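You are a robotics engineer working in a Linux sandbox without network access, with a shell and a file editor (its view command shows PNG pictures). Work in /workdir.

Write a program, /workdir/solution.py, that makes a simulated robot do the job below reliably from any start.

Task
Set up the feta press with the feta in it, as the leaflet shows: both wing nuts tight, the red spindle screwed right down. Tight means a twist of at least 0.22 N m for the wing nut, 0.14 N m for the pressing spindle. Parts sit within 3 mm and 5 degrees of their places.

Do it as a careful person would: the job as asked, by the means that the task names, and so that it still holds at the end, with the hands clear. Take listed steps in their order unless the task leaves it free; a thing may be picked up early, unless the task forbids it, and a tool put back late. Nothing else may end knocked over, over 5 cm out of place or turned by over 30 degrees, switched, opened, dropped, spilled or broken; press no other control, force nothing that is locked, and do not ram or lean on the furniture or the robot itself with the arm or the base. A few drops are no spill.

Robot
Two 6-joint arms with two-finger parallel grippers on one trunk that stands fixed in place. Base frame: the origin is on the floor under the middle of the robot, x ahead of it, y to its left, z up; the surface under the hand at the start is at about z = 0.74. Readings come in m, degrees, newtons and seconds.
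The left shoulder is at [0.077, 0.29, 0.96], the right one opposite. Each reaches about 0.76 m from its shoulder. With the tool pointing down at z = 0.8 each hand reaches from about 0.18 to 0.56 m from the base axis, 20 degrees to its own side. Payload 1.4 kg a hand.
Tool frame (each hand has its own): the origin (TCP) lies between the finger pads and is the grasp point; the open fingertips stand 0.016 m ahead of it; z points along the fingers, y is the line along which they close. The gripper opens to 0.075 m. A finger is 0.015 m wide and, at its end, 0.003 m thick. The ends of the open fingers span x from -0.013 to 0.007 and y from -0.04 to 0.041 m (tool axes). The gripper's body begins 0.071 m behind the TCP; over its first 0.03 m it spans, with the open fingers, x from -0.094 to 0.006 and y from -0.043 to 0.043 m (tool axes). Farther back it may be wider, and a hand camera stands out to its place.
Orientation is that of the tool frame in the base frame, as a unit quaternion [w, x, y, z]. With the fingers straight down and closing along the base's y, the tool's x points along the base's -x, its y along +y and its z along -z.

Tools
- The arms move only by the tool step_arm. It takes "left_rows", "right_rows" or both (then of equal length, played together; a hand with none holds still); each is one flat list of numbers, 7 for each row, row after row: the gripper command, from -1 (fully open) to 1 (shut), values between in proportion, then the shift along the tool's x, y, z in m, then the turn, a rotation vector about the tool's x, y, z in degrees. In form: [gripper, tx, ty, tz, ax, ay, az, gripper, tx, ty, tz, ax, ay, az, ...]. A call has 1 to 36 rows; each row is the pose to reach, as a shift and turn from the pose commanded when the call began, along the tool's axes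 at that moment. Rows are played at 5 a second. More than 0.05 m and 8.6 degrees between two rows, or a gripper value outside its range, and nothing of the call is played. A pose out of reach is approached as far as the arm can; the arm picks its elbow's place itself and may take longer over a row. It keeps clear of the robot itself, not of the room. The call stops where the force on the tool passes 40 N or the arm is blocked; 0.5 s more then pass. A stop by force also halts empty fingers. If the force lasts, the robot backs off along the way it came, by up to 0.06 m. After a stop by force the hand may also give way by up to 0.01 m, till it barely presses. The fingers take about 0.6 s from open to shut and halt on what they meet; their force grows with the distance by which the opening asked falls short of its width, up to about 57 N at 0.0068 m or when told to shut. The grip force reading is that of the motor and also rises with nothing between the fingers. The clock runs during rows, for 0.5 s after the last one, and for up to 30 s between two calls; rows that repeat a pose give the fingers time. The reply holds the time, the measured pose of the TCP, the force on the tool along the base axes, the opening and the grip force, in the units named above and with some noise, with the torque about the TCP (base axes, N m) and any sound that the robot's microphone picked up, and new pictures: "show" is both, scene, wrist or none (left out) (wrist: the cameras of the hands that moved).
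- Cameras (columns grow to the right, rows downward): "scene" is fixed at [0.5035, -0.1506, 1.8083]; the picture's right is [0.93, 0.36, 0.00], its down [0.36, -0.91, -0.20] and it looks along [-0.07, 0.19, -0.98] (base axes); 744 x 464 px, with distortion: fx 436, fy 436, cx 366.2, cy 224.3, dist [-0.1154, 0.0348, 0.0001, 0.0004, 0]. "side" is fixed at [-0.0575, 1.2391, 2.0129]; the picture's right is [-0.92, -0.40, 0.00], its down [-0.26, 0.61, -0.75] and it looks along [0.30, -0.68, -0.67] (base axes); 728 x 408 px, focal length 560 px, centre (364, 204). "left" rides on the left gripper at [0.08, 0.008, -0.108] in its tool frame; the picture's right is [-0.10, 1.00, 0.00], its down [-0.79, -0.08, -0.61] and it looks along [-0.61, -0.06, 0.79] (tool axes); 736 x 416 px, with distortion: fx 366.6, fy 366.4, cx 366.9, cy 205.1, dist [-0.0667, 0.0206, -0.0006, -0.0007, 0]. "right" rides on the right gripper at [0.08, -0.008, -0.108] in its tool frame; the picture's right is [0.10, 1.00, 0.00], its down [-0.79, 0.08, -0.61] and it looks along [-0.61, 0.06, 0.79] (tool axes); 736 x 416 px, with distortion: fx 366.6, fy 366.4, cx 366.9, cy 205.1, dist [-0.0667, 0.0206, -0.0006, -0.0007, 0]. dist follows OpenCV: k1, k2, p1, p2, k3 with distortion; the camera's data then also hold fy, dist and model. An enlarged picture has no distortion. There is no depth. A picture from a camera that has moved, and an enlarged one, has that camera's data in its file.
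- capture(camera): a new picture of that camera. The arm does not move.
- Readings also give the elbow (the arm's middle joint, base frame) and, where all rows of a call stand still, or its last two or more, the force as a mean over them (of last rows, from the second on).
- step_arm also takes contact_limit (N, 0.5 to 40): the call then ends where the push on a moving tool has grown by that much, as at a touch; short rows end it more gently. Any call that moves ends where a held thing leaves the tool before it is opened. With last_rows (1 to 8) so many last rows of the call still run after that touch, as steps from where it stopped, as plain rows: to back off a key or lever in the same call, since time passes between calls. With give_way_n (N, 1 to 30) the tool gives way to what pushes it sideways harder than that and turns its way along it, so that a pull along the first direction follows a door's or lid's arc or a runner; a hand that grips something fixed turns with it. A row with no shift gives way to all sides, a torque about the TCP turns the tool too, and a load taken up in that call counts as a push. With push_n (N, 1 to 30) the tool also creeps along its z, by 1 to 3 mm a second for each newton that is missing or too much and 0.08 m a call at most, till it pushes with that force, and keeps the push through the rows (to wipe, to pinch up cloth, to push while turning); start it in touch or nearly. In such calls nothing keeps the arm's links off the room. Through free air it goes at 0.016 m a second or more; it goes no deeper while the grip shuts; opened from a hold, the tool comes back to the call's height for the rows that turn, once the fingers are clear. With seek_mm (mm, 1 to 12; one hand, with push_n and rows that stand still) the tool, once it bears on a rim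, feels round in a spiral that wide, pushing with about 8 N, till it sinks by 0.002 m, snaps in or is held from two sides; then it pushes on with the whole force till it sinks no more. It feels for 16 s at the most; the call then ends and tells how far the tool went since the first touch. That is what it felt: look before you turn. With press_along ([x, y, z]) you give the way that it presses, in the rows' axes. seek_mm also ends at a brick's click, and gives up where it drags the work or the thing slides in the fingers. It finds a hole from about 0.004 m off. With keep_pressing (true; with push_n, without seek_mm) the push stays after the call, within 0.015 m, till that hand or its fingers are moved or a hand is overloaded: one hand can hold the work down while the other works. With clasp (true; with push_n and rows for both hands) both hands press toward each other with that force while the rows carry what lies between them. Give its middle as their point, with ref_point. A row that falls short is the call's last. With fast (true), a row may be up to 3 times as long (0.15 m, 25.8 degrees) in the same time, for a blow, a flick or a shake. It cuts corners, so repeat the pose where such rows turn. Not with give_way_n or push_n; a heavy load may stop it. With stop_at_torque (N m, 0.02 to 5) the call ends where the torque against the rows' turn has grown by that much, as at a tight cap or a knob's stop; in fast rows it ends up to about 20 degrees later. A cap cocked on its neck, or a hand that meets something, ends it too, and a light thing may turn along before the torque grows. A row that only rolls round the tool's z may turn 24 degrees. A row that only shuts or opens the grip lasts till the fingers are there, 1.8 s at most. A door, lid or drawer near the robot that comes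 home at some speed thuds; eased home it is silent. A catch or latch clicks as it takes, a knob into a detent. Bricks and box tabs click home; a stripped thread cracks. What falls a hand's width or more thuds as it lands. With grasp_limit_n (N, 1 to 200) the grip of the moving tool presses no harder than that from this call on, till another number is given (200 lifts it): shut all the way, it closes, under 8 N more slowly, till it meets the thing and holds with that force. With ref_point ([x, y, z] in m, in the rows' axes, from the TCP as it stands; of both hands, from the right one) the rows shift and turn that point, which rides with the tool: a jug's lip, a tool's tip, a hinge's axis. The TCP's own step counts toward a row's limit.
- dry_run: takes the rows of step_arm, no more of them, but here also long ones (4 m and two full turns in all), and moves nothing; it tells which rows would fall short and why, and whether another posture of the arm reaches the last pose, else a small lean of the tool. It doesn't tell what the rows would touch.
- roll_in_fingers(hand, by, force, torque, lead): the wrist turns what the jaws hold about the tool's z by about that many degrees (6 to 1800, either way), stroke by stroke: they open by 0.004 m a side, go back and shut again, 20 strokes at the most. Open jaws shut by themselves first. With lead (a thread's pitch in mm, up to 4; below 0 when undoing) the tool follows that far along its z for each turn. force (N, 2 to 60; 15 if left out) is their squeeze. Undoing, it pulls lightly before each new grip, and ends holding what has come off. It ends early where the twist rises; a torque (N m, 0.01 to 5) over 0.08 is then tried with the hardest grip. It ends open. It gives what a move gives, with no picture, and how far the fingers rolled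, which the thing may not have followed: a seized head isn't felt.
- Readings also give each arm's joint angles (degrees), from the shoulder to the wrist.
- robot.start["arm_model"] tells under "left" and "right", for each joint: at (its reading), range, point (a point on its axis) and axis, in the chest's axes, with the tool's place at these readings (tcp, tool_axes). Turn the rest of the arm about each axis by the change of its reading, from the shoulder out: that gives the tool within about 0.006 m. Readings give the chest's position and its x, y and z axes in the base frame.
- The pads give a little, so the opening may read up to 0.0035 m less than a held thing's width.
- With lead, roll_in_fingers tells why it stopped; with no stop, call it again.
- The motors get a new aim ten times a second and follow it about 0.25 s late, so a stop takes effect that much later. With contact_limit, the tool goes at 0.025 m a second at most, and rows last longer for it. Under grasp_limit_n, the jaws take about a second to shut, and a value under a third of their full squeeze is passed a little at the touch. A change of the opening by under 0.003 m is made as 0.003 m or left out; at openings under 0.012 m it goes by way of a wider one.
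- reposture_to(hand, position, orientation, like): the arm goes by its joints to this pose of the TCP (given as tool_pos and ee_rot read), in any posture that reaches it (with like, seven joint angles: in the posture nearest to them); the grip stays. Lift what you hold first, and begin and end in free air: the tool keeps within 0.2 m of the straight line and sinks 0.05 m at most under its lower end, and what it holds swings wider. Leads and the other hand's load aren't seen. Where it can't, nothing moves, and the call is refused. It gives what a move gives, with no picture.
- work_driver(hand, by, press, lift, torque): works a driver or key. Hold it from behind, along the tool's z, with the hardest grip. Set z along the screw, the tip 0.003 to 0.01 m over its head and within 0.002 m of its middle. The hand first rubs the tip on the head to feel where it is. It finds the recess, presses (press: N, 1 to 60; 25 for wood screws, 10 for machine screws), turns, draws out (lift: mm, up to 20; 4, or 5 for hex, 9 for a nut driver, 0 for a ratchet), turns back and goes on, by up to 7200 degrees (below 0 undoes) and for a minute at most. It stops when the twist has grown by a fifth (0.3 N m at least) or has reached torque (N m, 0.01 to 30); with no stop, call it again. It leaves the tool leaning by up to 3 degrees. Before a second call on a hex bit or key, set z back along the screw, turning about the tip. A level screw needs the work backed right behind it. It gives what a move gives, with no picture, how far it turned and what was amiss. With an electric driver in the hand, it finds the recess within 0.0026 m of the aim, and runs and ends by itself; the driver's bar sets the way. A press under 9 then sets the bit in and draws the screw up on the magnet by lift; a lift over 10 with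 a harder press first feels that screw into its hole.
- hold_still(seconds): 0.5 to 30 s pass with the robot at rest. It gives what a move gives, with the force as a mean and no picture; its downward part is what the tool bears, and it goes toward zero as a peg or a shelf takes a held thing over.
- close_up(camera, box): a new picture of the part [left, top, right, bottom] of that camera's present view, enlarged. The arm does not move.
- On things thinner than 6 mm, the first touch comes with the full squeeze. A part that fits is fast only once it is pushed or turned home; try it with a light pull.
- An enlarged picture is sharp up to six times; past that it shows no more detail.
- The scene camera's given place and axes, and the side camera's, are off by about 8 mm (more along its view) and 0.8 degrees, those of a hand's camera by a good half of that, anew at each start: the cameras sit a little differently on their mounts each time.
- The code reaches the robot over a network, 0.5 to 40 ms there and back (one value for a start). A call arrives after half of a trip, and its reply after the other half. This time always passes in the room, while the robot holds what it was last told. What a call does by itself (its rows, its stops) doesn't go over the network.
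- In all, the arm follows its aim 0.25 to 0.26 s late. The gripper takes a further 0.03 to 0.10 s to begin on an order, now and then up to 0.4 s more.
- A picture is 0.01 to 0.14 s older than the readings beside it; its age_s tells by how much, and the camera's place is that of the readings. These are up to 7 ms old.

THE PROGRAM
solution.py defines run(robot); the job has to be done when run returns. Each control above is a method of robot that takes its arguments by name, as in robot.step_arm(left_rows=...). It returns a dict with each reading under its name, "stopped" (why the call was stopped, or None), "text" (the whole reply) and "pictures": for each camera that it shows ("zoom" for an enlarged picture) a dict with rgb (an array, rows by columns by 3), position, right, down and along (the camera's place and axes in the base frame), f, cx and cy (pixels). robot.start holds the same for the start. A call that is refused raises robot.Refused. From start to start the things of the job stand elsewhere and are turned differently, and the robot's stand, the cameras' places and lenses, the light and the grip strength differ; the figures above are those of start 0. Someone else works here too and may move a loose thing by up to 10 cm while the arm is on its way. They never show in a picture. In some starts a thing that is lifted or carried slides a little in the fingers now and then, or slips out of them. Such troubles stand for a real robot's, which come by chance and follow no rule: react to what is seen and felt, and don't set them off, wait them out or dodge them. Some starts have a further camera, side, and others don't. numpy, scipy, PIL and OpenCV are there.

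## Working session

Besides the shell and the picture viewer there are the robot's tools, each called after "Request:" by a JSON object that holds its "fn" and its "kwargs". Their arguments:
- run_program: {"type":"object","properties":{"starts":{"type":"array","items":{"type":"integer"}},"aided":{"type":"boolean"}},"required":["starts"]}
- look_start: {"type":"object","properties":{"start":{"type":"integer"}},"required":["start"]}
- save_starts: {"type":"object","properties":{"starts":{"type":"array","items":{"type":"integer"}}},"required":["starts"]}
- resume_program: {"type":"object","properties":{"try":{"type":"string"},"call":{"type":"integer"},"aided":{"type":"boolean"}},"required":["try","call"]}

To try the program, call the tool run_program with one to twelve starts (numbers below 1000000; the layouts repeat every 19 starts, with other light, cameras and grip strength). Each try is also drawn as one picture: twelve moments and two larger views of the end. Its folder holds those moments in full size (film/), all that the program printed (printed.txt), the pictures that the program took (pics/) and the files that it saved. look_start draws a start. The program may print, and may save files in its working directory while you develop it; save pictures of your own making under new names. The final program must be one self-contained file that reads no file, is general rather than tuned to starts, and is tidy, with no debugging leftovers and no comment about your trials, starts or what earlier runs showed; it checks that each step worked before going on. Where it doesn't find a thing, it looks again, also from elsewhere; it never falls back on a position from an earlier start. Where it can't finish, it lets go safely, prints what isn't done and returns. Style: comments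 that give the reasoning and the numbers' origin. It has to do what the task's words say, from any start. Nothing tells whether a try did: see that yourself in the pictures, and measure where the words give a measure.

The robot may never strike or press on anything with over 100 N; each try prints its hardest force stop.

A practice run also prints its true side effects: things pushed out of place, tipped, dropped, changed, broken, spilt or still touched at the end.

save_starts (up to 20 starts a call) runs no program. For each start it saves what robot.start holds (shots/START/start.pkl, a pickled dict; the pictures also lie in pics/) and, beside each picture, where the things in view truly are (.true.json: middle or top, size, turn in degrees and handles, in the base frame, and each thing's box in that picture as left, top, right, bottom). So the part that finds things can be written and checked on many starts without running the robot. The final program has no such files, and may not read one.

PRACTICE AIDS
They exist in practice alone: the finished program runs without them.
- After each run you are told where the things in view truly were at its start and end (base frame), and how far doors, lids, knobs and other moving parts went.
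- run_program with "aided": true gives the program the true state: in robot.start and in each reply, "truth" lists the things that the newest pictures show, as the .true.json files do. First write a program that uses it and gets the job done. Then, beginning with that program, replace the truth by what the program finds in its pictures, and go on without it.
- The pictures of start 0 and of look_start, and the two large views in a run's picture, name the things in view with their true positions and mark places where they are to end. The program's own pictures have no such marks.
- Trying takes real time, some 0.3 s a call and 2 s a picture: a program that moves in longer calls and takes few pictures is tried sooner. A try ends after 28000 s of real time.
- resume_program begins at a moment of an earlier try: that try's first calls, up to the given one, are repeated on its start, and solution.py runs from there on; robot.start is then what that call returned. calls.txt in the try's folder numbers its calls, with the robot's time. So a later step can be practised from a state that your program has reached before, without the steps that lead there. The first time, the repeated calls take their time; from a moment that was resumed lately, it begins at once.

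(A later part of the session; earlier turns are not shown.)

```bash
cd /workdir; cat dev/src/p85*.py dev/src/p90*.py; cat dev/src/p50*.py
```

```text
# --------------------------------------------------------------------------------------
# Screwing
# --------------------------------------------------------------------------------------
class Thread:
    """In mm: pitch; the height on the base at which the part meets its thread, and at which it is down;
    the height and width of the pinch on it. first, period: the turns (degrees) of the fingers round it
    at which they fit. torque: where to stop (N m). slant: the most that the tool may lean as it is set on."""

    def __init__(self, pitch, mouth, home, pinch, width, first, period, torque, slant):
        self.pitch, self.mouth, self.home, self.width = np.array([pitch, mouth, home, width]) * MM
        self.torque, self.slant = torque, slant
        # The wrist lies 44 mm beside the fingers. Leaning towards the camera brings it over the thread, which saves reach.
        turns = [rot(Z, yaw) @ DOWN @ rot(Y, -lean) for yaw in range(first, first + 360, period) for lean in (0, 8, 16)]
        self.grasps = np.array([pose(pinch * MM * Z - 11 * MM * R[:, 2], R) for R in turns])


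# The torques are half as much again as asked for, and short of the 0.55 N m that turn the whole press.
# A nut's hub creeps in the pads till a wing bears on a finger, 16 degrees on; half of that is given ahead.
THREADS = {"nut": Thread(1.25, 134, 124.8, 9.5, 17, -8, 180, 0.33, 35), "spindle": Thread(4, 124.8, 104, 56, 42.3, 0, 60, 0.22, 62)}
CLEAR_OF_WINGS = 0.06  # the opening for turning back round a nut (42 mm) or the knob (47 mm)
NOTCH = 6  # degrees a row; the torque stop acts 0.25 s late, by when this adds 0.1 N m


def screwed(centre, degrees, sink=0.0):
    """A clockwise turn, as seen from above, about the vertical through centre."""
    return pose(centre - sink * Z, rot(Z, -degrees)) @ pose(-centre)


def arcs(arm, centre, tools, margin=4):
    """By how many degrees the arm can screw on from each tool pose; below zero, it can't get there."""
    free = leeway(arm.aims(np.array([screwed(centre, NOTCH * k) @ tools for k in range(35)]))) > margin
    return NOTCH * (np.cumprod(free, 0).sum(0) - 1)


class Fitter(Hauler):
    def turn(self, arm, centre, T, angles, pitch=0.0, **options):
        """Leads the tool through T, screwed on by each of the angles."""
        readings = [forward(arm.hand, arm.aim(screwed(centre, a, pitch * a / 360) @ T))[0] for a in angles]
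        return self.play(arm, readings + readings[-1:], **options)

    def stroke(self, arm, thing, side, **options):
        """Screws the held part on as far as the arm goes, and lets go of it. Tells whether it has met the torque."""
        world, thread = self.world, THREADS[thing.kind]
        centre = apply(world.base.T, np.array([side * ROD_X, 0, thread.mouth]))
        angles = np.arange(NOTCH, max(arcs(arm, centre, arm.T[None], margin=0)[0], NOTCH) + 1, NOTCH)
        clear = Relief(world).gripper_lack(np.array([screwed(centre, a) @ arm.T for a in angles]), CLEAR_OF_WINGS) < MARGINS[0]
        stopped = self.turn(arm, centre, arm.T, angles[:max(np.cumprod(clear).sum(), 1)], thread.pitch, **options)
        on_base = inv(world.base.T) @ thing.T
        world.reset(thing, world.base.T @ pose((side * ROD_X, 0, on_base[2, 3]), rot(Z, yaw_of(on_base))), spread((0.2, 0.2, 1), (0.3, 0.3, 4)), world.base)
        world.loosen(world.base, NUDGED)
        arm.held = None
        self.jaws(arm, CLEAR_OF_WINGS)
        return "torque" in (stopped or "")

    def start_thread(self, thing, side):
        """Sets the part on its thread and gives it a first turn under a light push."""
        thread, relief = THREADS[thing.kind], Relief(self.world, [thing])

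        def suits(arm, seat, grasps):
            arc = np.zeros(len(grasps))
            upright = -grasps[:, 2, 2] > np.cos(thread.slant * DEG)
            arc[upright] = arcs(arm, seat.T[:3, 3], seat.T @ grasps[upright])
            for a in (35, 70):
                k = np.flatnonzero(arc >= 70)
                arc[k] *= relief.gripper_lack(screwed(seat.T[:3, 3], a) @ seat.T @ grasps[k], CLEAR_OF_WINGS) < 0
            return np.where(arc >= 70, (np.maximum(180 - arc, 0) / 90) ** 2, np.inf)

        seats = [Seat(self.world.base, pose((side * ROD_X, 0, thread.mouth), rot(Z, yaw)), suits=suits) for yaw in range(0, 360, 15)]
        arm, seat = self.fetch(thing, seats)

        def entered(sought):
            """The thread's tapered start takes it in by 2.5 mm. What has felt round and is still in the middle is in, too."""
            aside, above, _ = misfit(thing, seat)
            return above < -1.3 * MM or (sought and aside < 1.3 * MM and above < 1.3 * MM)

        for aside in ASIDES:
            self.line_up(arm, seat, HOVER, aside)
            self.feel(arm, moved(arm.T, up=-misfit(thing, seat)[1] - 11 * MM), 4)
            sought = not entered(False)
            if sought:
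                self.seek(arm)
            self.check_aim(arm, seat)
            if entered(sought):
                break
            self.move(arm, moved(arm.T, up=HOVER))
        else:
            raise Trouble(f"the {thing.kind} doesn't find its thread")
        self.world.tie(thing, self.world.base, seat.T, spread((1, 1, 1000), 90))
        self.stroke(arm, thing, side, push_n=3)
        self.move(arm, moved(arm.T, back=BACK_OFF))

    def next_grip(self, thing, busy):
        """The arm and grasp that allow the longest stroke; the busy arm and an upright tool are preferred."""
        thread = THREADS[thing.kind]
        tools = thing.T @ thread.grasps
        clear = Relief(self.world, [thing]).gripper_lack(tools, CLEAR_OF_WINGS) < MARGINS[0]
        arc = np.array([arcs(arm, thing.T[:3, 3], tools) for arm in self.arms]) * clear
        worth = np.minimum(arc, 190) - 500 * (1 + thread.grasps[:, 2, 2]) + 60 * np.array([[arm is busy] for arm in self.arms])
        arm, k = np.unravel_index(np.where(arc >= 2 * NOTCH, worth, -np.inf).argmax(), arc.shape)
        if arc[arm, k] < 2 * NOTCH:
            raise Trouble(f"the {thing.kind} is out of reach for turning")
        return self.arms[arm], thread.grasps[k]

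    def screw_down(self, thing, side):
        """Turns the part stroke by stroke, till it has met the torque in two strokes running."""
        thread, busy, stops = THREADS[thing.kind], None, 0
        for _ in range(int((thread.mouth - thread.home) / thread.pitch * 3) + 8):
            arm, grasp = self.next_grip(thing, busy)
            if arm is busy:
                T = thing.T @ grasp
                back = wrap(yaw_of(T[:, 1:]) - yaw_of(arm.T[:, 1:]) - 100) + 100
                self.turn(arm, thing.T[:3, 3], T, [*np.linspace(back, 0, int(abs(back) / 15) + 2), 0, 0], fast=True)  # and time to settle
                self.find_in_place(arm, thing)
                self.steer(arm, thing.T @ grasp)
            else:
                if busy:
                    self.move(busy, moved(busy.T, back=BACK_OFF))
                self.approach(arm, thing, grasp, CLEAR_OF_WINGS - WIDE)
            busy, height = arm, thing.local[2, 3]
            self.grip(arm, thing, thread.width, 60)
            self.world.attach(thing, arm, STILL)
            push = {"push_n": 3} if height > thread.mouth - 4.5 * MM else {}  # the thread may not have caught yet
            stops = stops + 1 if self.stroke(arm, thing, side, stop_at_torque=thread.torque, **push) else 0
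            if stops == 2:
                break
        self.move(arm, moved(arm.T, back=BACK_OFF))
        self.find_in_place(arm, thing)
        high = thing.local[2, 3] - thread.home
        if stops < 2 or high > 2.5 * MM:
            raise Trouble(f"the {thing.kind} is {high / MM:.0f} mm from down and {'stuck' if stops else 'not tight'}")

    def find_in_place(self, arm, thing):
        """Measures a part on its thread, which may not have followed the fingers all the way."""
        picture = self.snap(arm)
        self.check_press(picture, arm.camera, thing)
        if not self.look_at(arm, thing, STILL, SCREWED, picture=picture):
            raise Lost(thing, "isn't on its thread")


# --------------------------------------------------------------------------------------
# The job
# --------------------------------------------------------------------------------------
# In the leaflet's order. For each kind, in mm: what guides it, its height on that, how far above that
# its guides begin, from how high it may be let go, and how far off the base's middle it may end.
STACK = {"tray": ("base", 25, 5.7, 2, 2.3), "drain": ("base", 28, 14.6, 5, 2), "mould": ("base", 34, 21.5, 2, 2),
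         "feta": ("mould", 0, 55, 36, 12), "plate": ("mould", 40.3, 14.7, 2, 3), "tube": ("base", 25, 109, 10, 3), "bar": ("base", 111, 23, 3, 3)}


STEPS_OF_LEAFLET = [("tray", 0), ("drain", 0), ("mould", 0), ("feta", 0), ("plate", 0), ("tube", 1), ("tube", -1), ("bar", 0),
                    ("nut", 1), ("nut", -1), ("spindle", 0)]  # with the side, for what goes on a rod


class Job(Fitter):
    def __init__(self, robot):
        super().__init__(robot)
        self.undone, self.loose = list(STEPS_OF_LEAFLET), []

    def seats_for(self, thing, side):
        guide, *sizes = STACK[thing.kind]
        height, entry, fall, within = np.array(sizes) * MM
        return [Seat(self.world.all(guide)[0], pose((side * ROD_X, 0, height), rot(Z, yaw)), entry, fall, within)
                for yaw in range(0, 360, 30 if side else 180)]

    def stack(self, thing, side):
        seats = self.seats_for(thing, side)
        seat = next((seat for seat in seats if thing.parent is self.world.base and sits(thing, seat)), None)
        if seat is None:
            arm, seat = self.fetch(thing, seats)
            self.insert(arm, seat)
            self.release(arm, seat)
        if not sits(thing, seat):
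            aside, above, turn = misfit(thing, seat)
            raise Trouble(f"the {thing.kind} sits {aside / MM:.1f} mm aside, {above / MM:.1f} mm high and {turn:.1f} degrees askew")
        if thing.kind == "feta":
            self.world.reset(thing, seat.T, spread(1, 1), self.world.base)

    def mount(self, thing, side):
        if thing not in self.world.things:
            self.find_again(thing)
        self.bring_within_reach()
        if thing.kind in STACK:
            return self.stack(thing, side)
        if not on_thread(thing):
            self.start_thread(thing, side)
        self.screw_down(thing, side)

    def over_press(self, thing):
        """Whether this is a part that is believed to be on the base."""
        at = apply(inv(self.world.base.T) @ thing.T, thing.shape.middle)
        return thing in self.loose and thing in self.world.things and (np.abs(at[:2]) < self.world.base.shape.points.max(0)[:2]).all()

    def find_on_press(self, thing, anywhere=False):
        """Looks from two sides whether the thing is about where it was believed to be on the press, or anywhere on it."""
        base = self.world.base
        arm = min((arm for arm in self.arms if not arm.held), key=lambda arm: np.linalg.norm(HIP[arm.hand] - base.T[:3, 3]))
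        for roll in (-60, 60):
            if not anywhere and thing.parent is not base:
                self.world.attach(thing, base, STILL)
            picture, (x, y) = self.look_over_press(arm, roll), base.T[:2, 3]
            if not anywhere and self.look_at(arm, thing, spread(1, 2), spread(10, 12), picture=picture):
                return True
            if self.discover(thing, picture, arm.camera, (x - 0.14, x + 0.14, y - 0.14, y + 0.14), on=base):
                return True
        return False

    def recover(self, trouble, again):
        """again: whether the last try has failed too; then a load is put down, to be taken anew."""
        lost = getattr(trouble, "thing", None)
        for arm in self.arms:
            if arm.held and (arm.held is lost or again):
                self.shed(arm)
        if isinstance(trouble, Blocked):
            self.take_stock()
        if lost and not (self.over_press(lost) and self.find_on_press(lost)):
            self.find_again(lost)

    def persist(self, step, *arguments, tries=15):
        """Runs a step till it works, putting right between the tries what can be put right."""
        trouble = None
        for k in range(tries):
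            try:
                if trouble:
                    self.recover(trouble, k % 3 == 0)
                return step(*arguments)
            except Trouble as error:
                trouble = error
        raise trouble

    def prepare(self):
        self.loose = [thing for thing in self.persist(self.survey, tries=2) if thing is not self.world.base]
        for arm in self.arms:
            self.persist(self.calibrate, arm)
        for spindle in self.world.all("spindle"):
            if not self.world.all("holder"):  # it may stand in the fingers' way
                self.persist(self.look_for, Thing(self.world, "holder", spindle.T, LYING), spindle.T[:3, 3])

    def assemble(self):
        while self.undone:
            kind, side = self.undone[0]
            thing = max((t for t in self.loose if t.kind == kind), key=lambda t: t in self.world.things)
            self.persist(self.mount, thing, side)
            self.loose.remove(thing)
            self.undone.pop(0)

    def stand_clear(self):
        for arm in self.arms:
            if arm.held:
                self.shed(arm)
        for arm in self.arms:
            self.park(arm)


def run(robot):
    job = Job(robot)
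    try:
        job.prepare()
        job.assemble()
        print("The press is set up.")
    except Trouble as trouble:
        print(f"Stopped, since {trouble}. Not done: {', '.join(kind for kind, _ in job.undone)}.")
    try:
        job.persist(job.stand_clear, tries=3)
    except Trouble as trouble:
        print(f"The hands may not be clear, since {trouble}.")


# --------------------------------------------------------------------------------------
# Finding things anywhere on the table
# --------------------------------------------------------------------------------------
UPRIGHT, ON_SIDE, UPSIDE_DOWN = np.eye(3), rot(X, 90), rot(X, 180)
# How a thing may rest, likeliest first, each with the turn about the vertical after which it looks the same (0: any).
RESTS = {kind: [(UPRIGHT, 180)] for kind in SHAPES} | {
    "nut": [(ON_SIDE, 360), (UPRIGHT, 180)], "spindle": [(ON_SIDE, 360), (UPRIGHT, 60), (UPSIDE_DOWN, 60)],
    "tube": [(UPRIGHT, 0), (ON_SIDE.T, 180)], "holder": [(UPRIGHT, 0)]}
# The least share of its edges, and of its surface in its colour, for a fit to count as the thing.
CONVINCING = {"tray": (0.55, 0.0), "feta": (0.52, 0.6), "nut": (0.55, 0.45), "spindle": (0.42, 0.65),
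              "holder": (0.58, 0.55), "white board": (0.3, 0.7), "leaflet": (0.3, 0.4)}
WORKPLACE = 0.15, 0.76, -0.5, 0.72  # x and y of all that the arms can reach on the table


def level(T, kind):
    """T, set straight into the nearest way of resting."""
    rest = max((rest for rest, _ in RESTS[kind]), key=lambda rest: rest[2] @ T[2, :3])
    R = Rotation.align_vectors([Z], [T[:3, :3] @ rest[2]])[0].as_matrix() @ T[:3, :3]
    return pose(apply(T, SHAPES[kind].middle) - R @ SHAPES[kind].middle, R)


def convincing(kind, fit, extra=0.0, colour=2.0):
    """Shadows and reflections take a thing's colour away; clearer edges make up for that, at the rate colour."""
    support, tint = CONVINCING.get(kind, (0.5, 0.55))
    return fit.support - colour * max(tint - fit.tint, 0) >= support + extra


def mosaic(shots):
    """Enlarged pictures of one camera, joined into one."""
    tiles = [Picture(shot) for shot in shots]
    f = tiles[0].f[0]
    corners = np.array([(np.array([0 * t.size, t.size]) - t.centre) * f / t.f for t in tiles])
    low = np.floor(corners.min((0, 1)))
    width, height = np.ceil(corners.max((0, 1)) - low).astype(int)
    total, weight = np.zeros((height, width, 3), "f4"), np.zeros((height, width), "f4")
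    for t in tiles:
        M = np.c_[np.diag(f / t.f), -t.centre * f / t.f - low]
        fade = np.outer(*[np.minimum(np.arange(n), np.arange(n)[::-1]).clip(0, 40) for n in t.size[::-1]]).astype("f4")
        total += cv2.warpAffine(t.rgb * fade[..., None], M, (width, height))
        weight += cv2.warpAffine(fade, M, (width, height))
    total[weight == 0], weight[weight == 0] = 150, 1  # grey where no tile reaches
    total /= weight[..., None]
    return Picture(dict(shots[0], rgb=total.astype("u1"), cx=0.5 - low[0], cy=0.5 - low[1]))


def find_edge(picture, C, before):
    """x of the table's front edge: the nearest line along y, short of x = before, that is darker on its near side."""
    xs, ys = np.arange(0.1, before, MM), np.arange(-0.35, 0.6, 4 * MM)
    points = np.stack(np.broadcast_arrays(xs[:, None], ys, TABLE), -1)
    grey = cv2.remap(picture.fine, picture.project(apply(inv(C), points)).astype("f4"), None, cv2.INTER_LINEAR).mean(2)
    rise = cv2.dilate(grey[4:] - grey[:-4], np.ones((7, 1)))  # the camera's error may slant the line
    clear = np.clip(rise / 15, 0, 1).mean(1)
    found = np.flatnonzero(clear > max(0.75, clear.max() - 0.1))
    return xs[found[-1]] - 3 * MM if len(found) else None


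def scan(world, picture, camera, kind, area, rests=None, tops=None, doubt=0):
    """Fits of the kind, best first, with their middle in the area (x from, x to, y from, y to). They rest on
    the table or a board; or else, within the doubt, at the heights that the function tops gives for places."""
    shape, C = SHAPES[kind], camera.T
    middle = np.array([np.mean(area[:2]), np.mean(area[2:]), TABLE])
    far = np.linalg.norm(C[:3, 3] - middle)
    stride = 2 ** int(np.clip(np.round(np.log2(min(shape.radius / 9, 7 * MM) * picture.f[0] / far)), 1, 4))
    step = stride * far / picture.f[0]
    places = np.stack(np.broadcast_arrays(np.arange(*area[:2], step)[:, None], np.arange(*area[2:], step), TABLE), -1).reshape(-1, 3)
    if kind not in ON_TABLE:
        places[:, 2] = tops(places) if tops else world.ground(places) + CRADLED * (kind == "bar")
    places = places[picture.shows(apply(inv(C), places))]
    if shape.colour not in PALE:  # only where its colour is
        u = np.round(picture.project(apply(inv(C), places + min(shape.middle[2], 0.02) * Z)) / stride).astype(int)
        tint = cv2.dilate(cv2.erode(picture.tint(shape.colour, stride), np.ones((2, 2))), np.ones((int(min(shape.radius, 0.04) / step) * 2 + 1,) * 2))
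        places = places[tint[np.clip(u[:, 1], 0, len(tint) - 1), np.clip(u[:, 0], 0, tint.shape[1] - 1)] > 0.5]
    for other in [] if tops else world.things:
        if other.kind not in FLAT + ("holder",) and kind not in FLAT + ("holder",):
            at, corners = apply(inv(other.T), places), other.shape.points
            places = places[(np.abs(at - other.shape.middle) > np.ptp(corners, axis=0) / 2 + np.abs(other.T[2, :3]) * 0.03).any(1)]
    tiles = np.floor(places[:, :2] / (0.25 * far))
    trials = []
    for rest, period in rests or RESTS[kind]:
        laid = shape.points @ rest.T
        foot = np.r_[(laid.max(0) + laid.min(0))[:2] / 2, laid[:, 2].min()]
        turn = 2 * step / np.linalg.norm((laid - foot)[:, :2], axis=1).max() / DEG
        yaws = np.arange(-30, 30, turn) if kind == "leaflet" else np.linspace(0, period, int(period / turn) + 1, endpoint=False)
        for tile, yaw in itertools.product(np.unique(tiles, axis=0), yaws):
            here = places[(tiles == tile).all(1)]
            T = pose(here.mean(0), rot(Z, yaw)) @ pose(-foot, rest)
            sight = Sight(picture, C, shape, T)
            if len(sight.edge) >= 20:
                nudges = np.c_[here - here.mean(0), 0 * here]
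                nudges = nudges[np.argsort(-sight.rate(nudges, stride, 30))[:40]]
                trials += [(score, nudge(T, d)) for score, d in zip(sight.rate(nudges, stride), nudges)]
    trials.sort(key=lambda trial: -trial[0])
    chosen, fits = [], []
    for score, T in trials[:3000]:
        if len(chosen) == 10 or score < 0.6 * trials[0][0]:
            break
        if all(np.linalg.norm(apply(T, shape.middle) - apply(A, shape.middle)) > 3 * step or np.trace(A[:3, :3].T @ T[:3, :3]) < 2.6 for A in chosen):
            chosen.append(T)
    blockers = world.blockers(None, camera)
    for T in chosen:
        T, doubt = (T, doubt) if tops else world.settle(kind, T)
        cov = spread((step / MM, step / MM, 1), (1, 1, step / shape.radius / DEG)) + 2 * doubt
        fits.append(Fit(picture, C, shape, T, cov, blockers))
    return sorted(fits, key=lambda fit: -fit.score)
```

```bash
cd /workdir; cat dev/src/p60*.py; cat dev/dv.py dev/stub.py dev/ed.py
```

```text
# --------------------------------------------------------------------------------------
# Room for the gripper: a map of heights, widened by three margins
# --------------------------------------------------------------------------------------
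MARGINS = np.array([1.5, 4.5, 9]) * MM  # for fingertips, fingers and everything farther back


def probes_of(shape, spacing):
    """Points that leave no wider gap on the surface, so that no rod can pass between them."""
    points = np.vstack([shape.points, shape.cloud])
    kept, away = [], np.full(len(points), np.inf)
    while away.max() > spacing:
        kept.append(away.argmax())
        away = np.minimum(away, np.linalg.norm(points - points[kept[-1]], axis=1))
    return points[kept]


FINGER_PROBES, PALM_PROBES = np.vstack([FINGERS[1].points[FINGERS[1].points[:, 2] > 0], probes_of(FINGERS[1], 7.5 * MM)]), probes_of(PALM, 11 * MM)
PROBES = np.vstack([FINGER_PROBES, FINGER_PROBES * [1, -1, 1], PALM_PROBES]).astype("f4")
PROBE_SIDE = np.repeat([1, -1, 0], [len(FINGER_PROBES), len(FINGER_PROBES), len(PALM_PROBES)]).astype("f4")
PROBE_LEVEL = np.digitize(-PROBES[:, 2], [5 * MM, 35 * MM])
# The robot's own shoulder beam, arm bases and mast.
TRUNK = Shape([(block((-76, 168), (-440, 440), (810, 852)), "black"), (cylinder(50, 850, 1500), "black")] +
              [(cylinder(65, 850, 1000, (60, y)), "black") for y in (-300, 300)], step=200)


class Relief:
    CORNER, CELL, CELLS = np.array([-0.05, -0.7]), 1.5 * MM, (700, 1000)

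    def __init__(self, world, without=()):
        self.height = np.full(self.CELLS, TABLE, "f4")
        self.add(TRUNK, np.eye(4))
        for thing in world.things:
            if thing not in without and not isinstance(thing.parent, Arm):
                self.add(thing.shape, thing.T)
        discs = [cv2.getStructuringElement(cv2.MORPH_ELLIPSE, (2 * round(m / self.CELL) + 1,) * 2) for m in MARGINS]
        self.widened = np.array([cv2.dilate(self.height, disc) + m for disc, m in zip(discs, MARGINS)], "f4")

    def add(self, shape, T):
        for corners, planes in zip(shape.corners, shape.planes):
            corners, normals = apply(T, corners), planes[:, :3] @ T[:3, :3].T
            cells = (corners[:, :2] - self.CORNER) / self.CELL
            low, high = np.clip([cells.min(0), cells.max(0) + 2], 0, self.CELLS).astype(int)
            if (high > low).all():
                inside = np.zeros(high - low, "u1")
                cv2.fillConvexPoly(inside, cv2.convexHull(np.round((cells - low)[:, ::-1] * 16).astype("i4")), 1, shift=4)
                x, y = (self.CORNER[k] + self.CELL * np.arange(low[k], high[k]) for k in (0, 1))
                top = np.full(high - low, corners[:, 2].max())
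                for n, d in zip(normals, planes[:, 3] - normals @ T[:3, 3]):
                    if n[2] > 0.3:
                        top = np.minimum(top, -(d + n[0] * x[:, None] + n[1] * y) / n[2])
                part = self.height[low[0]:high[0], low[1]:high[1]]
                part[:] = np.where(inside, np.maximum(part, top), part)

    def cells(self, points):
        at = np.clip(((points[..., :2] - self.CORNER.astype("f4")) / self.CELL + 0.5).astype("i4"), 0, np.array(self.CELLS, "i4") - 1)
        return at[..., 0] * self.CELLS[1] + at[..., 1]

    def tops(self, points):
        """The greatest height within 4.5 mm of each point."""
        return self.widened[1].take(self.cells(points)) - MARGINS[1]

    def lack(self, points, level):
        """How far the points (last axis but one) would have to rise to be clear; below zero they are."""
        return (self.widened.take(self.cells(points) + level * self.height.size) - points[..., 2]).max(-1)

    def gripper_lack(self, tools, widths, level=PROBE_LEVEL):
        tools = tools.astype("f4")
        points = PROBES @ tools[:, :3, :3].transpose(0, 2, 1) + tools[:, None, :3, 3]
        points += (np.reshape(widths, (-1, 1)).astype("f4") / 2 * PROBE_SIDE)[..., None] * tools[:, None, :3, 1]
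        return self.lack(points, level)


# --------------------------------------------------------------------------------------
# Grasps
# --------------------------------------------------------------------------------------
def around(step=15):
    return [rot(Z, a) @ X for a in range(0, 180, step)]


# For each kind: middle of the pinch (mm), closing axis, width (mm), how far the tips go past it (mm), cost.
PINCHES = {
    "base": [((x, 0, 45), axis, 8, 6, 0) for x in (-88, 88) for axis in around()],
    "tray": [((x, y, 12), Y, 2.6, 6, abs(x) / 50) for x in (-22, 0, 22) for y in (-46, 46)] +
            [((x, y, 12), X, 2.6, 6, 0.6 + abs(y) / 50) for x in (-68.6, 68.6) for y in (-24, 0, 24)],
    "drain": [((x, y, z), X, 7.9, 6, abs(y) / 20 + (z > 18) * 0.4) for x in (-60.5, 60.5) for y in (-5, 0, 5) for z in (17, 21)] +
             [((x, 0, 20), Y, 28, 6, 0) for x in (-60, 60)],
    "mould": [((0, 0, 44), Y, 66, 8, 0)] + [((0, y, 46), Y, 3.5, 8, 0.4) for y in (-31.2, 31.2)] +
             [((x, y, 46), X, 3.5, 8, 0.8 + abs(y) / 50) for x in (-53.7, 53.7) for y in (-14, 0, 14)],
    "feta": [((x, 0, 33), Y, 55, 5, abs(x) / 5) for x in (-22, 0, 22)],  # off its middle only if it is stuck aslant
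    "plate": [((0, 0, 23), axis, 25.8, 6, 0) for axis in around()],
    "tube": [((0, 0, 75), axis, 17.8, 7, 0) for axis in around()] + [((0, 0, z), X, 17.8, 2.5, 0.5) for z in (75, 55)],
    # Squeezed across its diagonal, the bar can be reached by a leaning tool, though it sits less firmly.
    "bar": [((x, 0, 9), rot(X, a) @ Y, 32 * np.cos(a * DEG) + 13.8 * np.sin(abs(a) * DEG), 6 + abs(a) / 8, abs(x) / 40 + abs(a) / 14)
            for x in (-28, -14, 0, 14, 28) for a in (-32, -24, -12, 0, 12, 24, 32)],
    # By its wing tips (aslant if it has rolled onto one of them), or by its hub.
    "nut": [((0, 0, 16.5), rot(Z, a) @ X, 41.6 - abs(a) / 18, 4, 0.2 + abs(a) / 40) for a in (-18, 0, 18)] + [((0, 0, 8), Y, 17, 5, 0)],
    "spindle": [((0, 0, 56), axis, 42.3, 7, 0) for axis in around(60) @ rot(Z, 30)] +
               [((0, 0, 56), axis, 47, 7, 0.4) for axis in around(60)] + [((0, 0, 31), axis, 10.8, 7, 0.3) for axis in around(30)],
}
SQUEEZE = {"feta": 7, "base": 20, "tray": 30, "mould": 30, "tube": 30}  # N, for what is soft, thin or only guided; else all there is
WIDE, NARROW = 14 * MM, 7 * MM  # by how much the jaws stand open beyond the pinch
BACK_OFF, LIFT, HOVER = 40 * MM, 26 * MM, 7 * MM  # LIFT clears the pegs, cradles and holder
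REGRIP = 1.5  # the cost of putting a thing down on the way; leaning the tool by 50 degrees costs 1


def opened(width, by):
    """Under 12 mm the jaws would go by way of a wider opening."""
    return np.clip(width + by, 12.5 * MM, OPEN)


def clears(tool, opening, cloud, margin):
    """Whether the fingers keep the margin from all points, and the palm 5 mm."""
    return all(part.depth(apply(inv(where), cloud)).max() < -(5 * MM if part is PALM else margin) for part, where in gripper(tool, min(opening, OPEN)))


@functools.cache
def grasps_of(kind):
    """Tool poses in a thing's frame, each pinch from all sides and either way round; their widths and costs."""
    rows, cloud = [], SHAPES[kind].cloud
    for at, axis, width, past, cost in PINCHES[kind]:
        for y, lean in itertools.product((axis, -np.asarray(axis)), np.arange(-105, 106, 7.5 if kind == "nut" else 15)):
            z = rot(y, lean) @ unit(-Z + y * y[2])
            T = pose(np.array(at) * MM + (past - 16) * MM * z, np.c_[np.cross(y, z), y, z])
            if all(clears(T, width * MM + by, cloud, 0.8 * MM) for by in (NARROW / 2, WIDE)):
                rows.append((T, width * MM, cost))
    return [np.array(column) for column in zip(*rows)]


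def moved(tools, up=0.0, back=0.0):
    tools = tools.copy()
    tools[..., :3, 3] -= back * tools[..., :3, 2]
    tools[..., 2, 3] += up
    return tools


def strain(arm, tools, rise):
    """The cost of working at these tool poses, of backing off from them and of rising by rise. A camera
    that looks far from straight down sees little of what lies under the fingers."""
    room = np.min([leeway(arm.aims(T)) for T in (tools, moved(tools, up=rise), moved(tools, back=BACK_OFF))], 0)
    lean, gaze = (np.arccos(np.clip(-tools[..., 2, :3] @ way, -1, 1)) / DEG for way in (Z, arm.camera.local[:3, 2]))
    return np.where(room > 0, np.maximum(1 - room / 12, 0) ** 2 * 1.5 + (lean / 50) ** 2 + (np.maximum(gaze - 45, 0) / 35) ** 2, np.inf)


def way_in(relief, tools, openings):
    """By how much the gripper would have to rise to come clear along its own axis to each pose."""
    return np.max([relief.gripper_lack(moved(tools, back=back), openings) for back in (0, BACK_OFF / 2, BACK_OFF)], 0)


def take_costs(arm, relief, tools, widths, costs):
    """Adds to the costs that of taking hold at each tool pose."""
    costs = costs + strain(arm, tools, LIFT)
    k = np.flatnonzero(np.isfinite(costs))
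    for by, allowed, extra in [(WIDE, 0, 0.7), (NARROW, 0, 2), (NARROW, MARGINS[0], np.inf)]:
        k = k[way_in(relief, tools[k], opened(widths[k], by)) > allowed]
        costs[k] += extra
    return costs


def put_costs(arm, relief, tools, widths, costs, seat, spare=MARGINS[0]):
    """Adds to the costs that of letting go at each tool pose, or as far above it as the seat allows."""
    arrivals = [leeway(arm.aims(leant(arm.hand, moved(tools, up=seat.clear), lean))) > 0 for lean in (0, 8, 16)]
    costs = costs + strain(arm, tools, seat.entry + 2 * HOVER) + np.select(arrivals, [0, 0.3, 1], np.inf)
    k = np.flatnonzero(np.isfinite(costs))
    lack = way_in(relief, tools[k], opened(widths[k], NARROW)).clip(0)
    costs[k] += np.where(lack <= seat.fall + spare, lack / 0.02 + 2 * (lack > seat.fall), np.inf)
    return costs


class Seat:
    """Where a thing is to be let go on another (None: in the room). entry: how far above that it meets
    what guides it; fall: from how far above that it may be let go if the fingers lack room; within:
    how far off to the side it may end; suits: adds costs for the grasps that won't do; ends: where it
    comes to rest, if it is let go tipped."""

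    def __init__(self, on, local, entry=0.0, fall=0.0, within=np.inf, suits=None, ends=None):
        self.on, self.local, self.entry, self.fall, self.within, self.suits = on, local, entry, fall, within, suits
        self.ends = local if ends is None else ends

    @property
    def T(self):
        return self.local if self.on is None else self.on.T @ self.local

    @property
    def clear(self):
        """How high above the seat a load arrives: on the press, over its rods, in case it has been moved."""
        return max(self.entry + 25 * MM, TABLE + ROD_TOP + 12 * MM - self.T[2, 3] if self.on else 0)


def free_seats(world, relief, thing, near, count):
    """Level places on and between the boards where a thing can be put down for a new grip; more of them
    near the points near, and turned as it is now. A nut rights itself from a tip of up to 44 degrees."""
    rng, shape, kind = np.random.default_rng(), thing.shape, thing.kind
    boards = np.array([board.T[:2, 3] for board in world.all("green board", "white board")] or [near[0][:2]])
    low, high = boards.min(0) - (0.17, 0.12), boards.max(0) + (0.17, 0.12)
    low[0] = max(low[0], world.edge + 0.03)
    ways = [(rest, 0) for rest, _ in RESTS[kind][:1]] + [(UPRIGHT, tip) for tip in ([-24, -12, 12, 24] if kind == "nut" else [])]
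    seats = []
    for _ in range(40 * count):
        at = near[rng.integers(len(near))][:2] + rng.normal(size=2) * rng.uniform(0.04, 0.2)
        (rest, tip), turn = ways[rng.integers(len(ways))], rot(Z, yaw_of(thing.T) + rng.choice([20, 180]) * rng.normal())
        points = np.r_[at, 0] + (shape.cloud - shape.middle) @ (turn @ rest).T
        heights = relief.height.take(relief.cells(np.vstack([points + 10 * MM * way for way in (X, -X, Y, -Y)])))
        if np.ptp(heights) < 2 * MM and heights[0] < TABLE + 1.5 * BOARD and ((points[:, :2] > low) & (points[:, :2] < high)).all():
            rests = pose(np.r_[at, heights.mean() - points[:, 2].min()] - turn @ rest @ shape.middle, turn @ rest)
            edge = pose(-np.sign(tip) * HUB * Y)
            frail = kind in ("feta", "tube") or (kind == "nut" and rest is UPRIGHT)  # would dent or topple
            fall = 2 if frail else 15 if kind == "bar" else 8  # mm; a slanting finger ends 12 mm below the bar
            seats.append(Seat(None, rests @ edge @ pose(R=rot(X, tip)) @ inv(edge), fall=fall * MM, ends=rests))
            if len(seats) == count:
                break
    return seats


def next_leg(world, thing, seats, known=()):
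    """The arm, grasp and seat of the first leg of the best way to bring a thing to one of the seats.
    Where one grip can't do it well, the way leads over one or two places on the table, new or known."""
    arms, (grasps, widths, own) = list(world.arms.values()), grasps_of(thing.kind)
    relief, holder = Relief(world, [thing]), thing.parent if thing.parent in arms else None
    for tried in thing.tried:  # what has failed once may well fail again
        own = own + 0.6 * (np.linalg.norm((grasps - tried)[:, :3, 2:] * [1, 30], axis=(1, 2)) < 0.4) * (np.abs(grasps[:, :3, 1] @ tried[:3, 1]) > 0.93)
    if holder:
        grasps, widths, own = np.vstack([grasps, [inv(thing.local)]]), np.r_[widths, holder.width], np.r_[own, np.inf]

    def taking(T, among):
        return np.array([take_costs(arm, relief, T @ grasps, widths, np.where(ok, own, np.inf)) for arm, ok in zip(arms, among)])

    def putting(seat, among):
        return np.array([put_costs(arm, relief, seat.T @ grasps, widths, np.where(ok, 0.0, np.inf) + (seat.suits(arm, seat, grasps) if seat.suits else 0), seat)
                         for arm, ok in zip(arms, among)])

    every = np.ones((2, len(grasps)), bool)
    first, last = taking(thing.T, every & (not holder)), np.array([putting(seat, every) for seat in seats])
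    if holder:
        first[arms.index(holder), -1] = 0
    totals, stops = first + last, list(seats)
    for twice in (False, True):
        if totals.min() < (2 * REGRIP + 5 if twice else REGRIP + 1.5):
            break
        places = free_seats(world, relief, thing, [thing.T[:3, 3], seats[0].T[:3, 3]], 300) + list(known)
        if not places:
            break
        down = np.array([putting(place, twice | np.isfinite(first)) for place in places]) + REGRIP
        up = np.array([taking(place.ends, twice | np.isfinite(last).any(0)) for place in places])
        onward = (up + last.min(0)).min((1, 2))
        if twice:
            onward = (up + (down + onward[:, None, None]).min(0)).min((1, 2))
        totals, stops = np.concatenate([totals, first + down + onward[:, None, None]]), stops + places
    if not np.isfinite(totals.min()):
        return None
    stop, arm, k = np.unravel_index(totals.argmin(), totals.shape)
    return arms[arm], grasps[k], widths[k], stops[stop]
"""Development wrapper: logging, truth, checkpoints."""
import sys,os,time,pickle,glob,traceback,functools
import lib
from lib import *
np.set_printoptions(suppress=True,linewidth=220,precision=1)
KIND={'press base':'base','drip tray':'tray','drain plate':'drain','cheese mould':'mould','feta block':'feta','pressing plate':'plate','spacer tube':'tube','cross bar':'bar','wing nut':'nut','pressing spindle':'spindle','green prep board':'green board','white prep board':'white board'}
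S=dict(n=0,t=0,f=None,pic=0,depth=0)
def log(*a):
    if S['f'] is None: S['f']=open('log.txt','w',buffering=1)
    print('%4d %6.1f'%(S['n'],S['t'])+' '*S['depth'],*a,file=S['f'])
def mm(d): return np.r_[d[:3]/MM,d[3:]/DEG]
def overlay(w,pic,cam,name,things=None,scale=1):
    im=pic.rgb[:,:,::-1].copy()
    for t in things or w.things:
        if t.shape is None or (things is None and t.kind in('cradle','peg')): continue
        s=Sight(pic,cam.T,t.shape,t.T,w.blockers(t,cam))
        if len(s.edge):
            for u in s.pixels: cv2.circle(im,(int(u[0]*16),int(u[1]*16)),12,(255,0,255),-1,cv2.LINE_AA,4)
    os.makedirs('ov',exist_ok=True); cv2.imwrite('ov/'+name+'.jpg',cv2.resize(im,None,fx=scale,fy=scale,interpolation=cv2.INTER_AREA))
def patch(cls,name):
    def deco(f):
        old=getattr(cls,name)
        @functools.wraps(old)
        def new(*a,**k): return f(old,*a,**k)
        setattr(cls,name,new)
    return deco
@patch(Rig,'call')
def _(old,s,control,**a):
    S['n']+=1; before={x.hand:x.read for x in s.arms}
    try: r=old(s,control,**a)
    except Exception as e:
        log('REFUSED',control,e); raise
    S['t']=r.get('time_s',S['t']); S['last']=r
    if 'truth' in r and r['truth']: S['truth']=r['truth']
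    if control not in('capture','close_up'):
        with open('moves.pkl','ab') as f: pickle.dump((S['n'],control,a,before,{k:v for k,v in r.items() if k not in('pictures','truth')}),f)
        hs=[h for h in HANDS if h+'_rows' in a] or [a.get('hand','left')]
        for h in hs:
            arm=s.world.arms[h]; o={k:v for k,v in a.items() if not k.endswith('rows')}
            log(control[:4],h[0],len(a.get(h+'_rows',[]))//7,o or '','p',arm.T[:3,3]/MM,'q',arm.q.round().astype(int),'w%.1f g%.0f'%(arm.width/MM,arm.squeeze),'F',r.get(h+'_mean force',r[h+'_wrist_force']),'M',r[h+'_torque'],('STOP '+str(r['stopped']).replace('the force on the tool changed by as much as was asked','touch')[:110]) if r['stopped'] else '')
        extra=[l for l in r['text'].split('\n') if not l.startswith(('time_s','left_','right_','chest','truth','left joints allow','right joints allow','stopped in row')) and l.strip()]
        if extra: log('   text:',' | '.join(extra)[:500])
    return r
FITS=[]
@patch(Fit,'__init__')
def _(old,s,*a,**k):
    old(s,*a,**k); FITS.append(s); del FITS[:-5]
@patch(Rig,'measure')
def _(old,s,thing,picture,camera,*slacks,**kw):
    FITS.clear(); w=s.world; T0=inv(camera.T)@thing.T; L0=thing.T; r=old(s,thing,picture,camera,*slacks,**kw)
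    if r is not None:
        d=gap(L0,thing.T if False else camera.T@T0); d=gap(camera.T@T0,thing.T); c=np.sqrt(np.diag(w.doubt(thing,camera)))
        log('  see',thing.kind,camera.kind,'f%d'%picture.f[0],r,' '.join('[%.2f %.2f n%d]'%(f.support,f.tint,len(f.sight.edge)) for f in FITS),'d',mm(d),'sd',mm(c))
        if S.get('ov',1) and (slacks or r is False) and camera.kind!='scene': overlay(w,picture,camera,'%04d_%s'%(S['n'],thing.kind.replace(' ','')),[thing])
    elif slacks: log('  see',thing.kind,'out of sight')
    return r
@patch(Rig,'steer')
def _(old,s,arm,T,within=MM):
    old(s,arm,T,within); log('  steer miss',mm(gap(T,arm.T)))
@patch(Rig,'route')
def _(old,s,arm,goal):
    t=time.process_time(); r=old(s,arm,goal); log('  route rows',len(r),'cpu %.1f'%(time.process_time()-t)); return r
def trace(cls,*names):
    for name in names:
        def f(old,s,*a,name=name,**k):
            log('>>',name,*[getattr(x,'kind',None) or getattr(x,'hand','') for x in a]); S['depth']+=1
            try: return old(s,*a,**k)
            except Trouble as e:
                log('!!',name,e); raise
            finally: S['depth']-=1
        patch(cls,name)(f)
trace(Hands,'take','hover','insert','release','shed','set_down','line_up'); trace(Surveyor,'calibrate','survey','find_again','search')
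@patch(lib,'next_leg')
def _(old,world,thing,seats,known=()):
    t=time.process_time(); r=old(world,thing,seats,known)
    if r: log('leg',thing.kind,r[0].hand,'grasp',r[1][:3,3]/MM,'z',r[1][:3,2].round(2).tolist(),'y',r[1][:3,1].round(2).tolist(),'direct' if r[3] in seats else 'via %s'%(r[3].T[:3,3]/MM),'cpu %.1f'%(time.process_time()-t))
    return r
def compare(w,truth):
    out=[]
    for t in w.things:
        c=apply(t.T,t.shape.middle); e=[c-o['centre'] for o in truth if KIND.get(o['name'])==t.kind]
        if e: out.append('%s %s'%(t.kind,(min(e,key=np.linalg.norm)/MM).round().astype(int)))
    return ' '.join(out)
def save(rig,name):
    r=rig.robot; rig.robot=None; pickle.dump((rig,S['n']),open('ck_%s.pkl'%name,'wb')); rig.robot=r; log('CHECKPOINT',name,'after call',S['n'])
def resume(robot):
    """the checkpoint whose time and readings match robot.start"""
    if robot.start['time_s']==0: return None,None
    k=os.getcwd().split('start')[-1]; best=None
    for f in sorted(glob.glob('/workdir/runs/*_start%s/ck_*.pkl'%k),reverse=True):
        try: rig,n=pickle.load(open(f,'rb'))
        except Exception: continue
        e=max(np.linalg.norm(a.read[:3,3]-robot.start[a.hand+'_tool_pos']) for a in rig.arms)+abs(getattr(rig,'_t',0)-robot.start['time_s'])*1e-4
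        if best is None or e<best[0]-1e-7: best=e,rig,n,f
    e,rig,n,f=best
    for t in rig.world.members:
        if getattr(t,'kind',None) in SHAPES: t.shape=SHAPES[t.kind]
        if not hasattr(t,'tried'): t.tried=[]
    rig.robot=robot; S['n']=n; log('resumed',f,e); return rig,f.split('ck_')[-1][:-4]
_save=save
def save(rig,name): rig._t=S['t']; _save(rig,name)
trace(Job,'stack','recover')
def report(R):
    w=R.world; b=w.base
    return ' '.join('%s%s'%(t.kind[:3],np.r_[t.local[:3,3]/MM,wrap(yaw_of(t.local),180)].round(1).tolist()) for t in w.things if t.parent is b)
trace(Fitter,'start_thread','screw_down')
@patch(Fitter,'stroke')
def _(old,s,arm,thing,side,**k):
    q=arm.q[5]; r=old(s,arm,thing,side,**k); log('### stroke roll %.0f..%.0f lean %.0f z %.1f'%(q,arm.q[5],angle_between(arm.T[:3,2],-Z),thing.local[2,3]/MM),r); return r
trace(Hauler,'drag'); trace(Job,'find_on_press'); trace(Surveyor,'take_stock')
@patch(lib,'plan_drag')
def _(old,world):
    r=old(world); log('plan_drag',r[0].hand,'grasp',r[1][:3,3]/MM,'z',r[1][:3,2].round(2).tolist(),'from',world.base.T[:2,3]/MM,'%.0f'%yaw_of(world.base.T),'to',r[3][-1][:2,3]/MM,'%.0f'%yaw_of(r[3][-1]),'stretch %.3f'%stretch(*flat(r[3][-1]))); return r
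@patch(Job,'persist')
def _(old,s,step,*a,**k):
    name=step.__name__
    if name=='mount' and not S.get('first'): save(s,'%s%s'%(a[0].kind,a[1] or ''))
    S['first']=False
    if name=='mount' and S.get('until')==a[0].kind: raise Trouble('(until)')
    return old(s,step,*a,**k)
@patch(Job,'recover')
def _(old,s,trouble,again):
    S.setdefault('troubles',[]).append('%d:%s'%(S['n'],str(trouble).replace('the ','')[:42])); log('TROUBLE',trouble); return old(s,trouble,again)
@patch(Hands,'check_aim')
def _(old,s,arm,seat):
    old(s,arm,seat); log('  aim',mm(gap(seat.T,arm.held.T)),'stray %.1f'%(stray(arm.held,seat.T)/MM),'infingers',mm(gap(getattr(arm,'_g',arm.held.local),arm.held.local)))
@patch(Hands,'take')
def _(old,s,arm,thing,grasp,width):
    arm._g=inv(grasp); old(s,arm,thing,grasp,width); log('  taken',mm(gap(arm._g,thing.local)))
def true_stack():
    ts=S.get('truth') or []; b=[o for o in ts if o['name']=='press base']
    if not b: return ''
    b=b[0]; R=rot(Z,-b['yaw'])
    return ' '.join('%s%s%+.0f'%(KIND[o['name']][:3],(R@(np.array(o['centre'])-[*b['centre'][:2],TABLE])/MM).round(1).tolist(),wrap(o['yaw']-b['yaw'],180)) for o in ts if o['name'] in KIND and o is not b and np.hypot(*(np.array(o['centre'])-b['centre'])[:2])<0.1)
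@patch(Hands,'release')
def _(old,s,arm,seat):
    old(s,arm,seat)
    if seat.on: log('EST',report(s)); log('TRU',true_stack())
@patch(Surveyor,'survey')
def _(old,s):
    r=old(s); log('FOUND',' '.join('%s%s'%(t.kind,(apply(t.T,t.shape.middle)/MM).round().astype(int).tolist()) for t in s.world.things)); return r
def main(robot,until=None):
    R,name=resume(robot); S['until']=until; t0=time.time()
    try:
        if R is None: R=Job(robot); R.prepare()
        else: S['first']=True
        R.assemble(); print('DONE',end=' ')
    except Trouble as e: print('GAVE UP',R.undone[0],e); log('GAVE UP',e)
    except Exception as e: print('CRASH',repr(e)); log(traceback.format_exc()[-1500:])
    try: R.persist(R.stand_clear,tries=3)
    except Exception as e: print('CLEAR',repr(e)); log(traceback.format_exc()[-1500:])
    log('END',report(R)); import resource; print('real %.0f cpu %.0f rss %d'%(time.time()-t0,time.process_time(),resource.getrusage(0).ru_maxrss/1024),S.get('troubles',''))
import sys; sys.path.insert(0,'/workdir/dev')
import dv
def run(robot): dv.main(robot)
def sub(f,a,b,c=1):
    import glob
    f=glob.glob('/workdir/dev/src/'+f+'*')[0]
    s=open(f).read(); assert a in s,(f,a); open(f,'w').write(s.replace(a,b,c))
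def swap(f,a,b,new):
    """replaces from the start of a up to the start of b (None: the end)"""
    import glob
    f=glob.glob('/workdir/dev/src/'+f+'*')[0]
    s=open(f).read(); i=s.index(a); j=len(s) if b is None else s.index(b,i+1); open(f,'w').write(s[:i]+new+s[j:])
```

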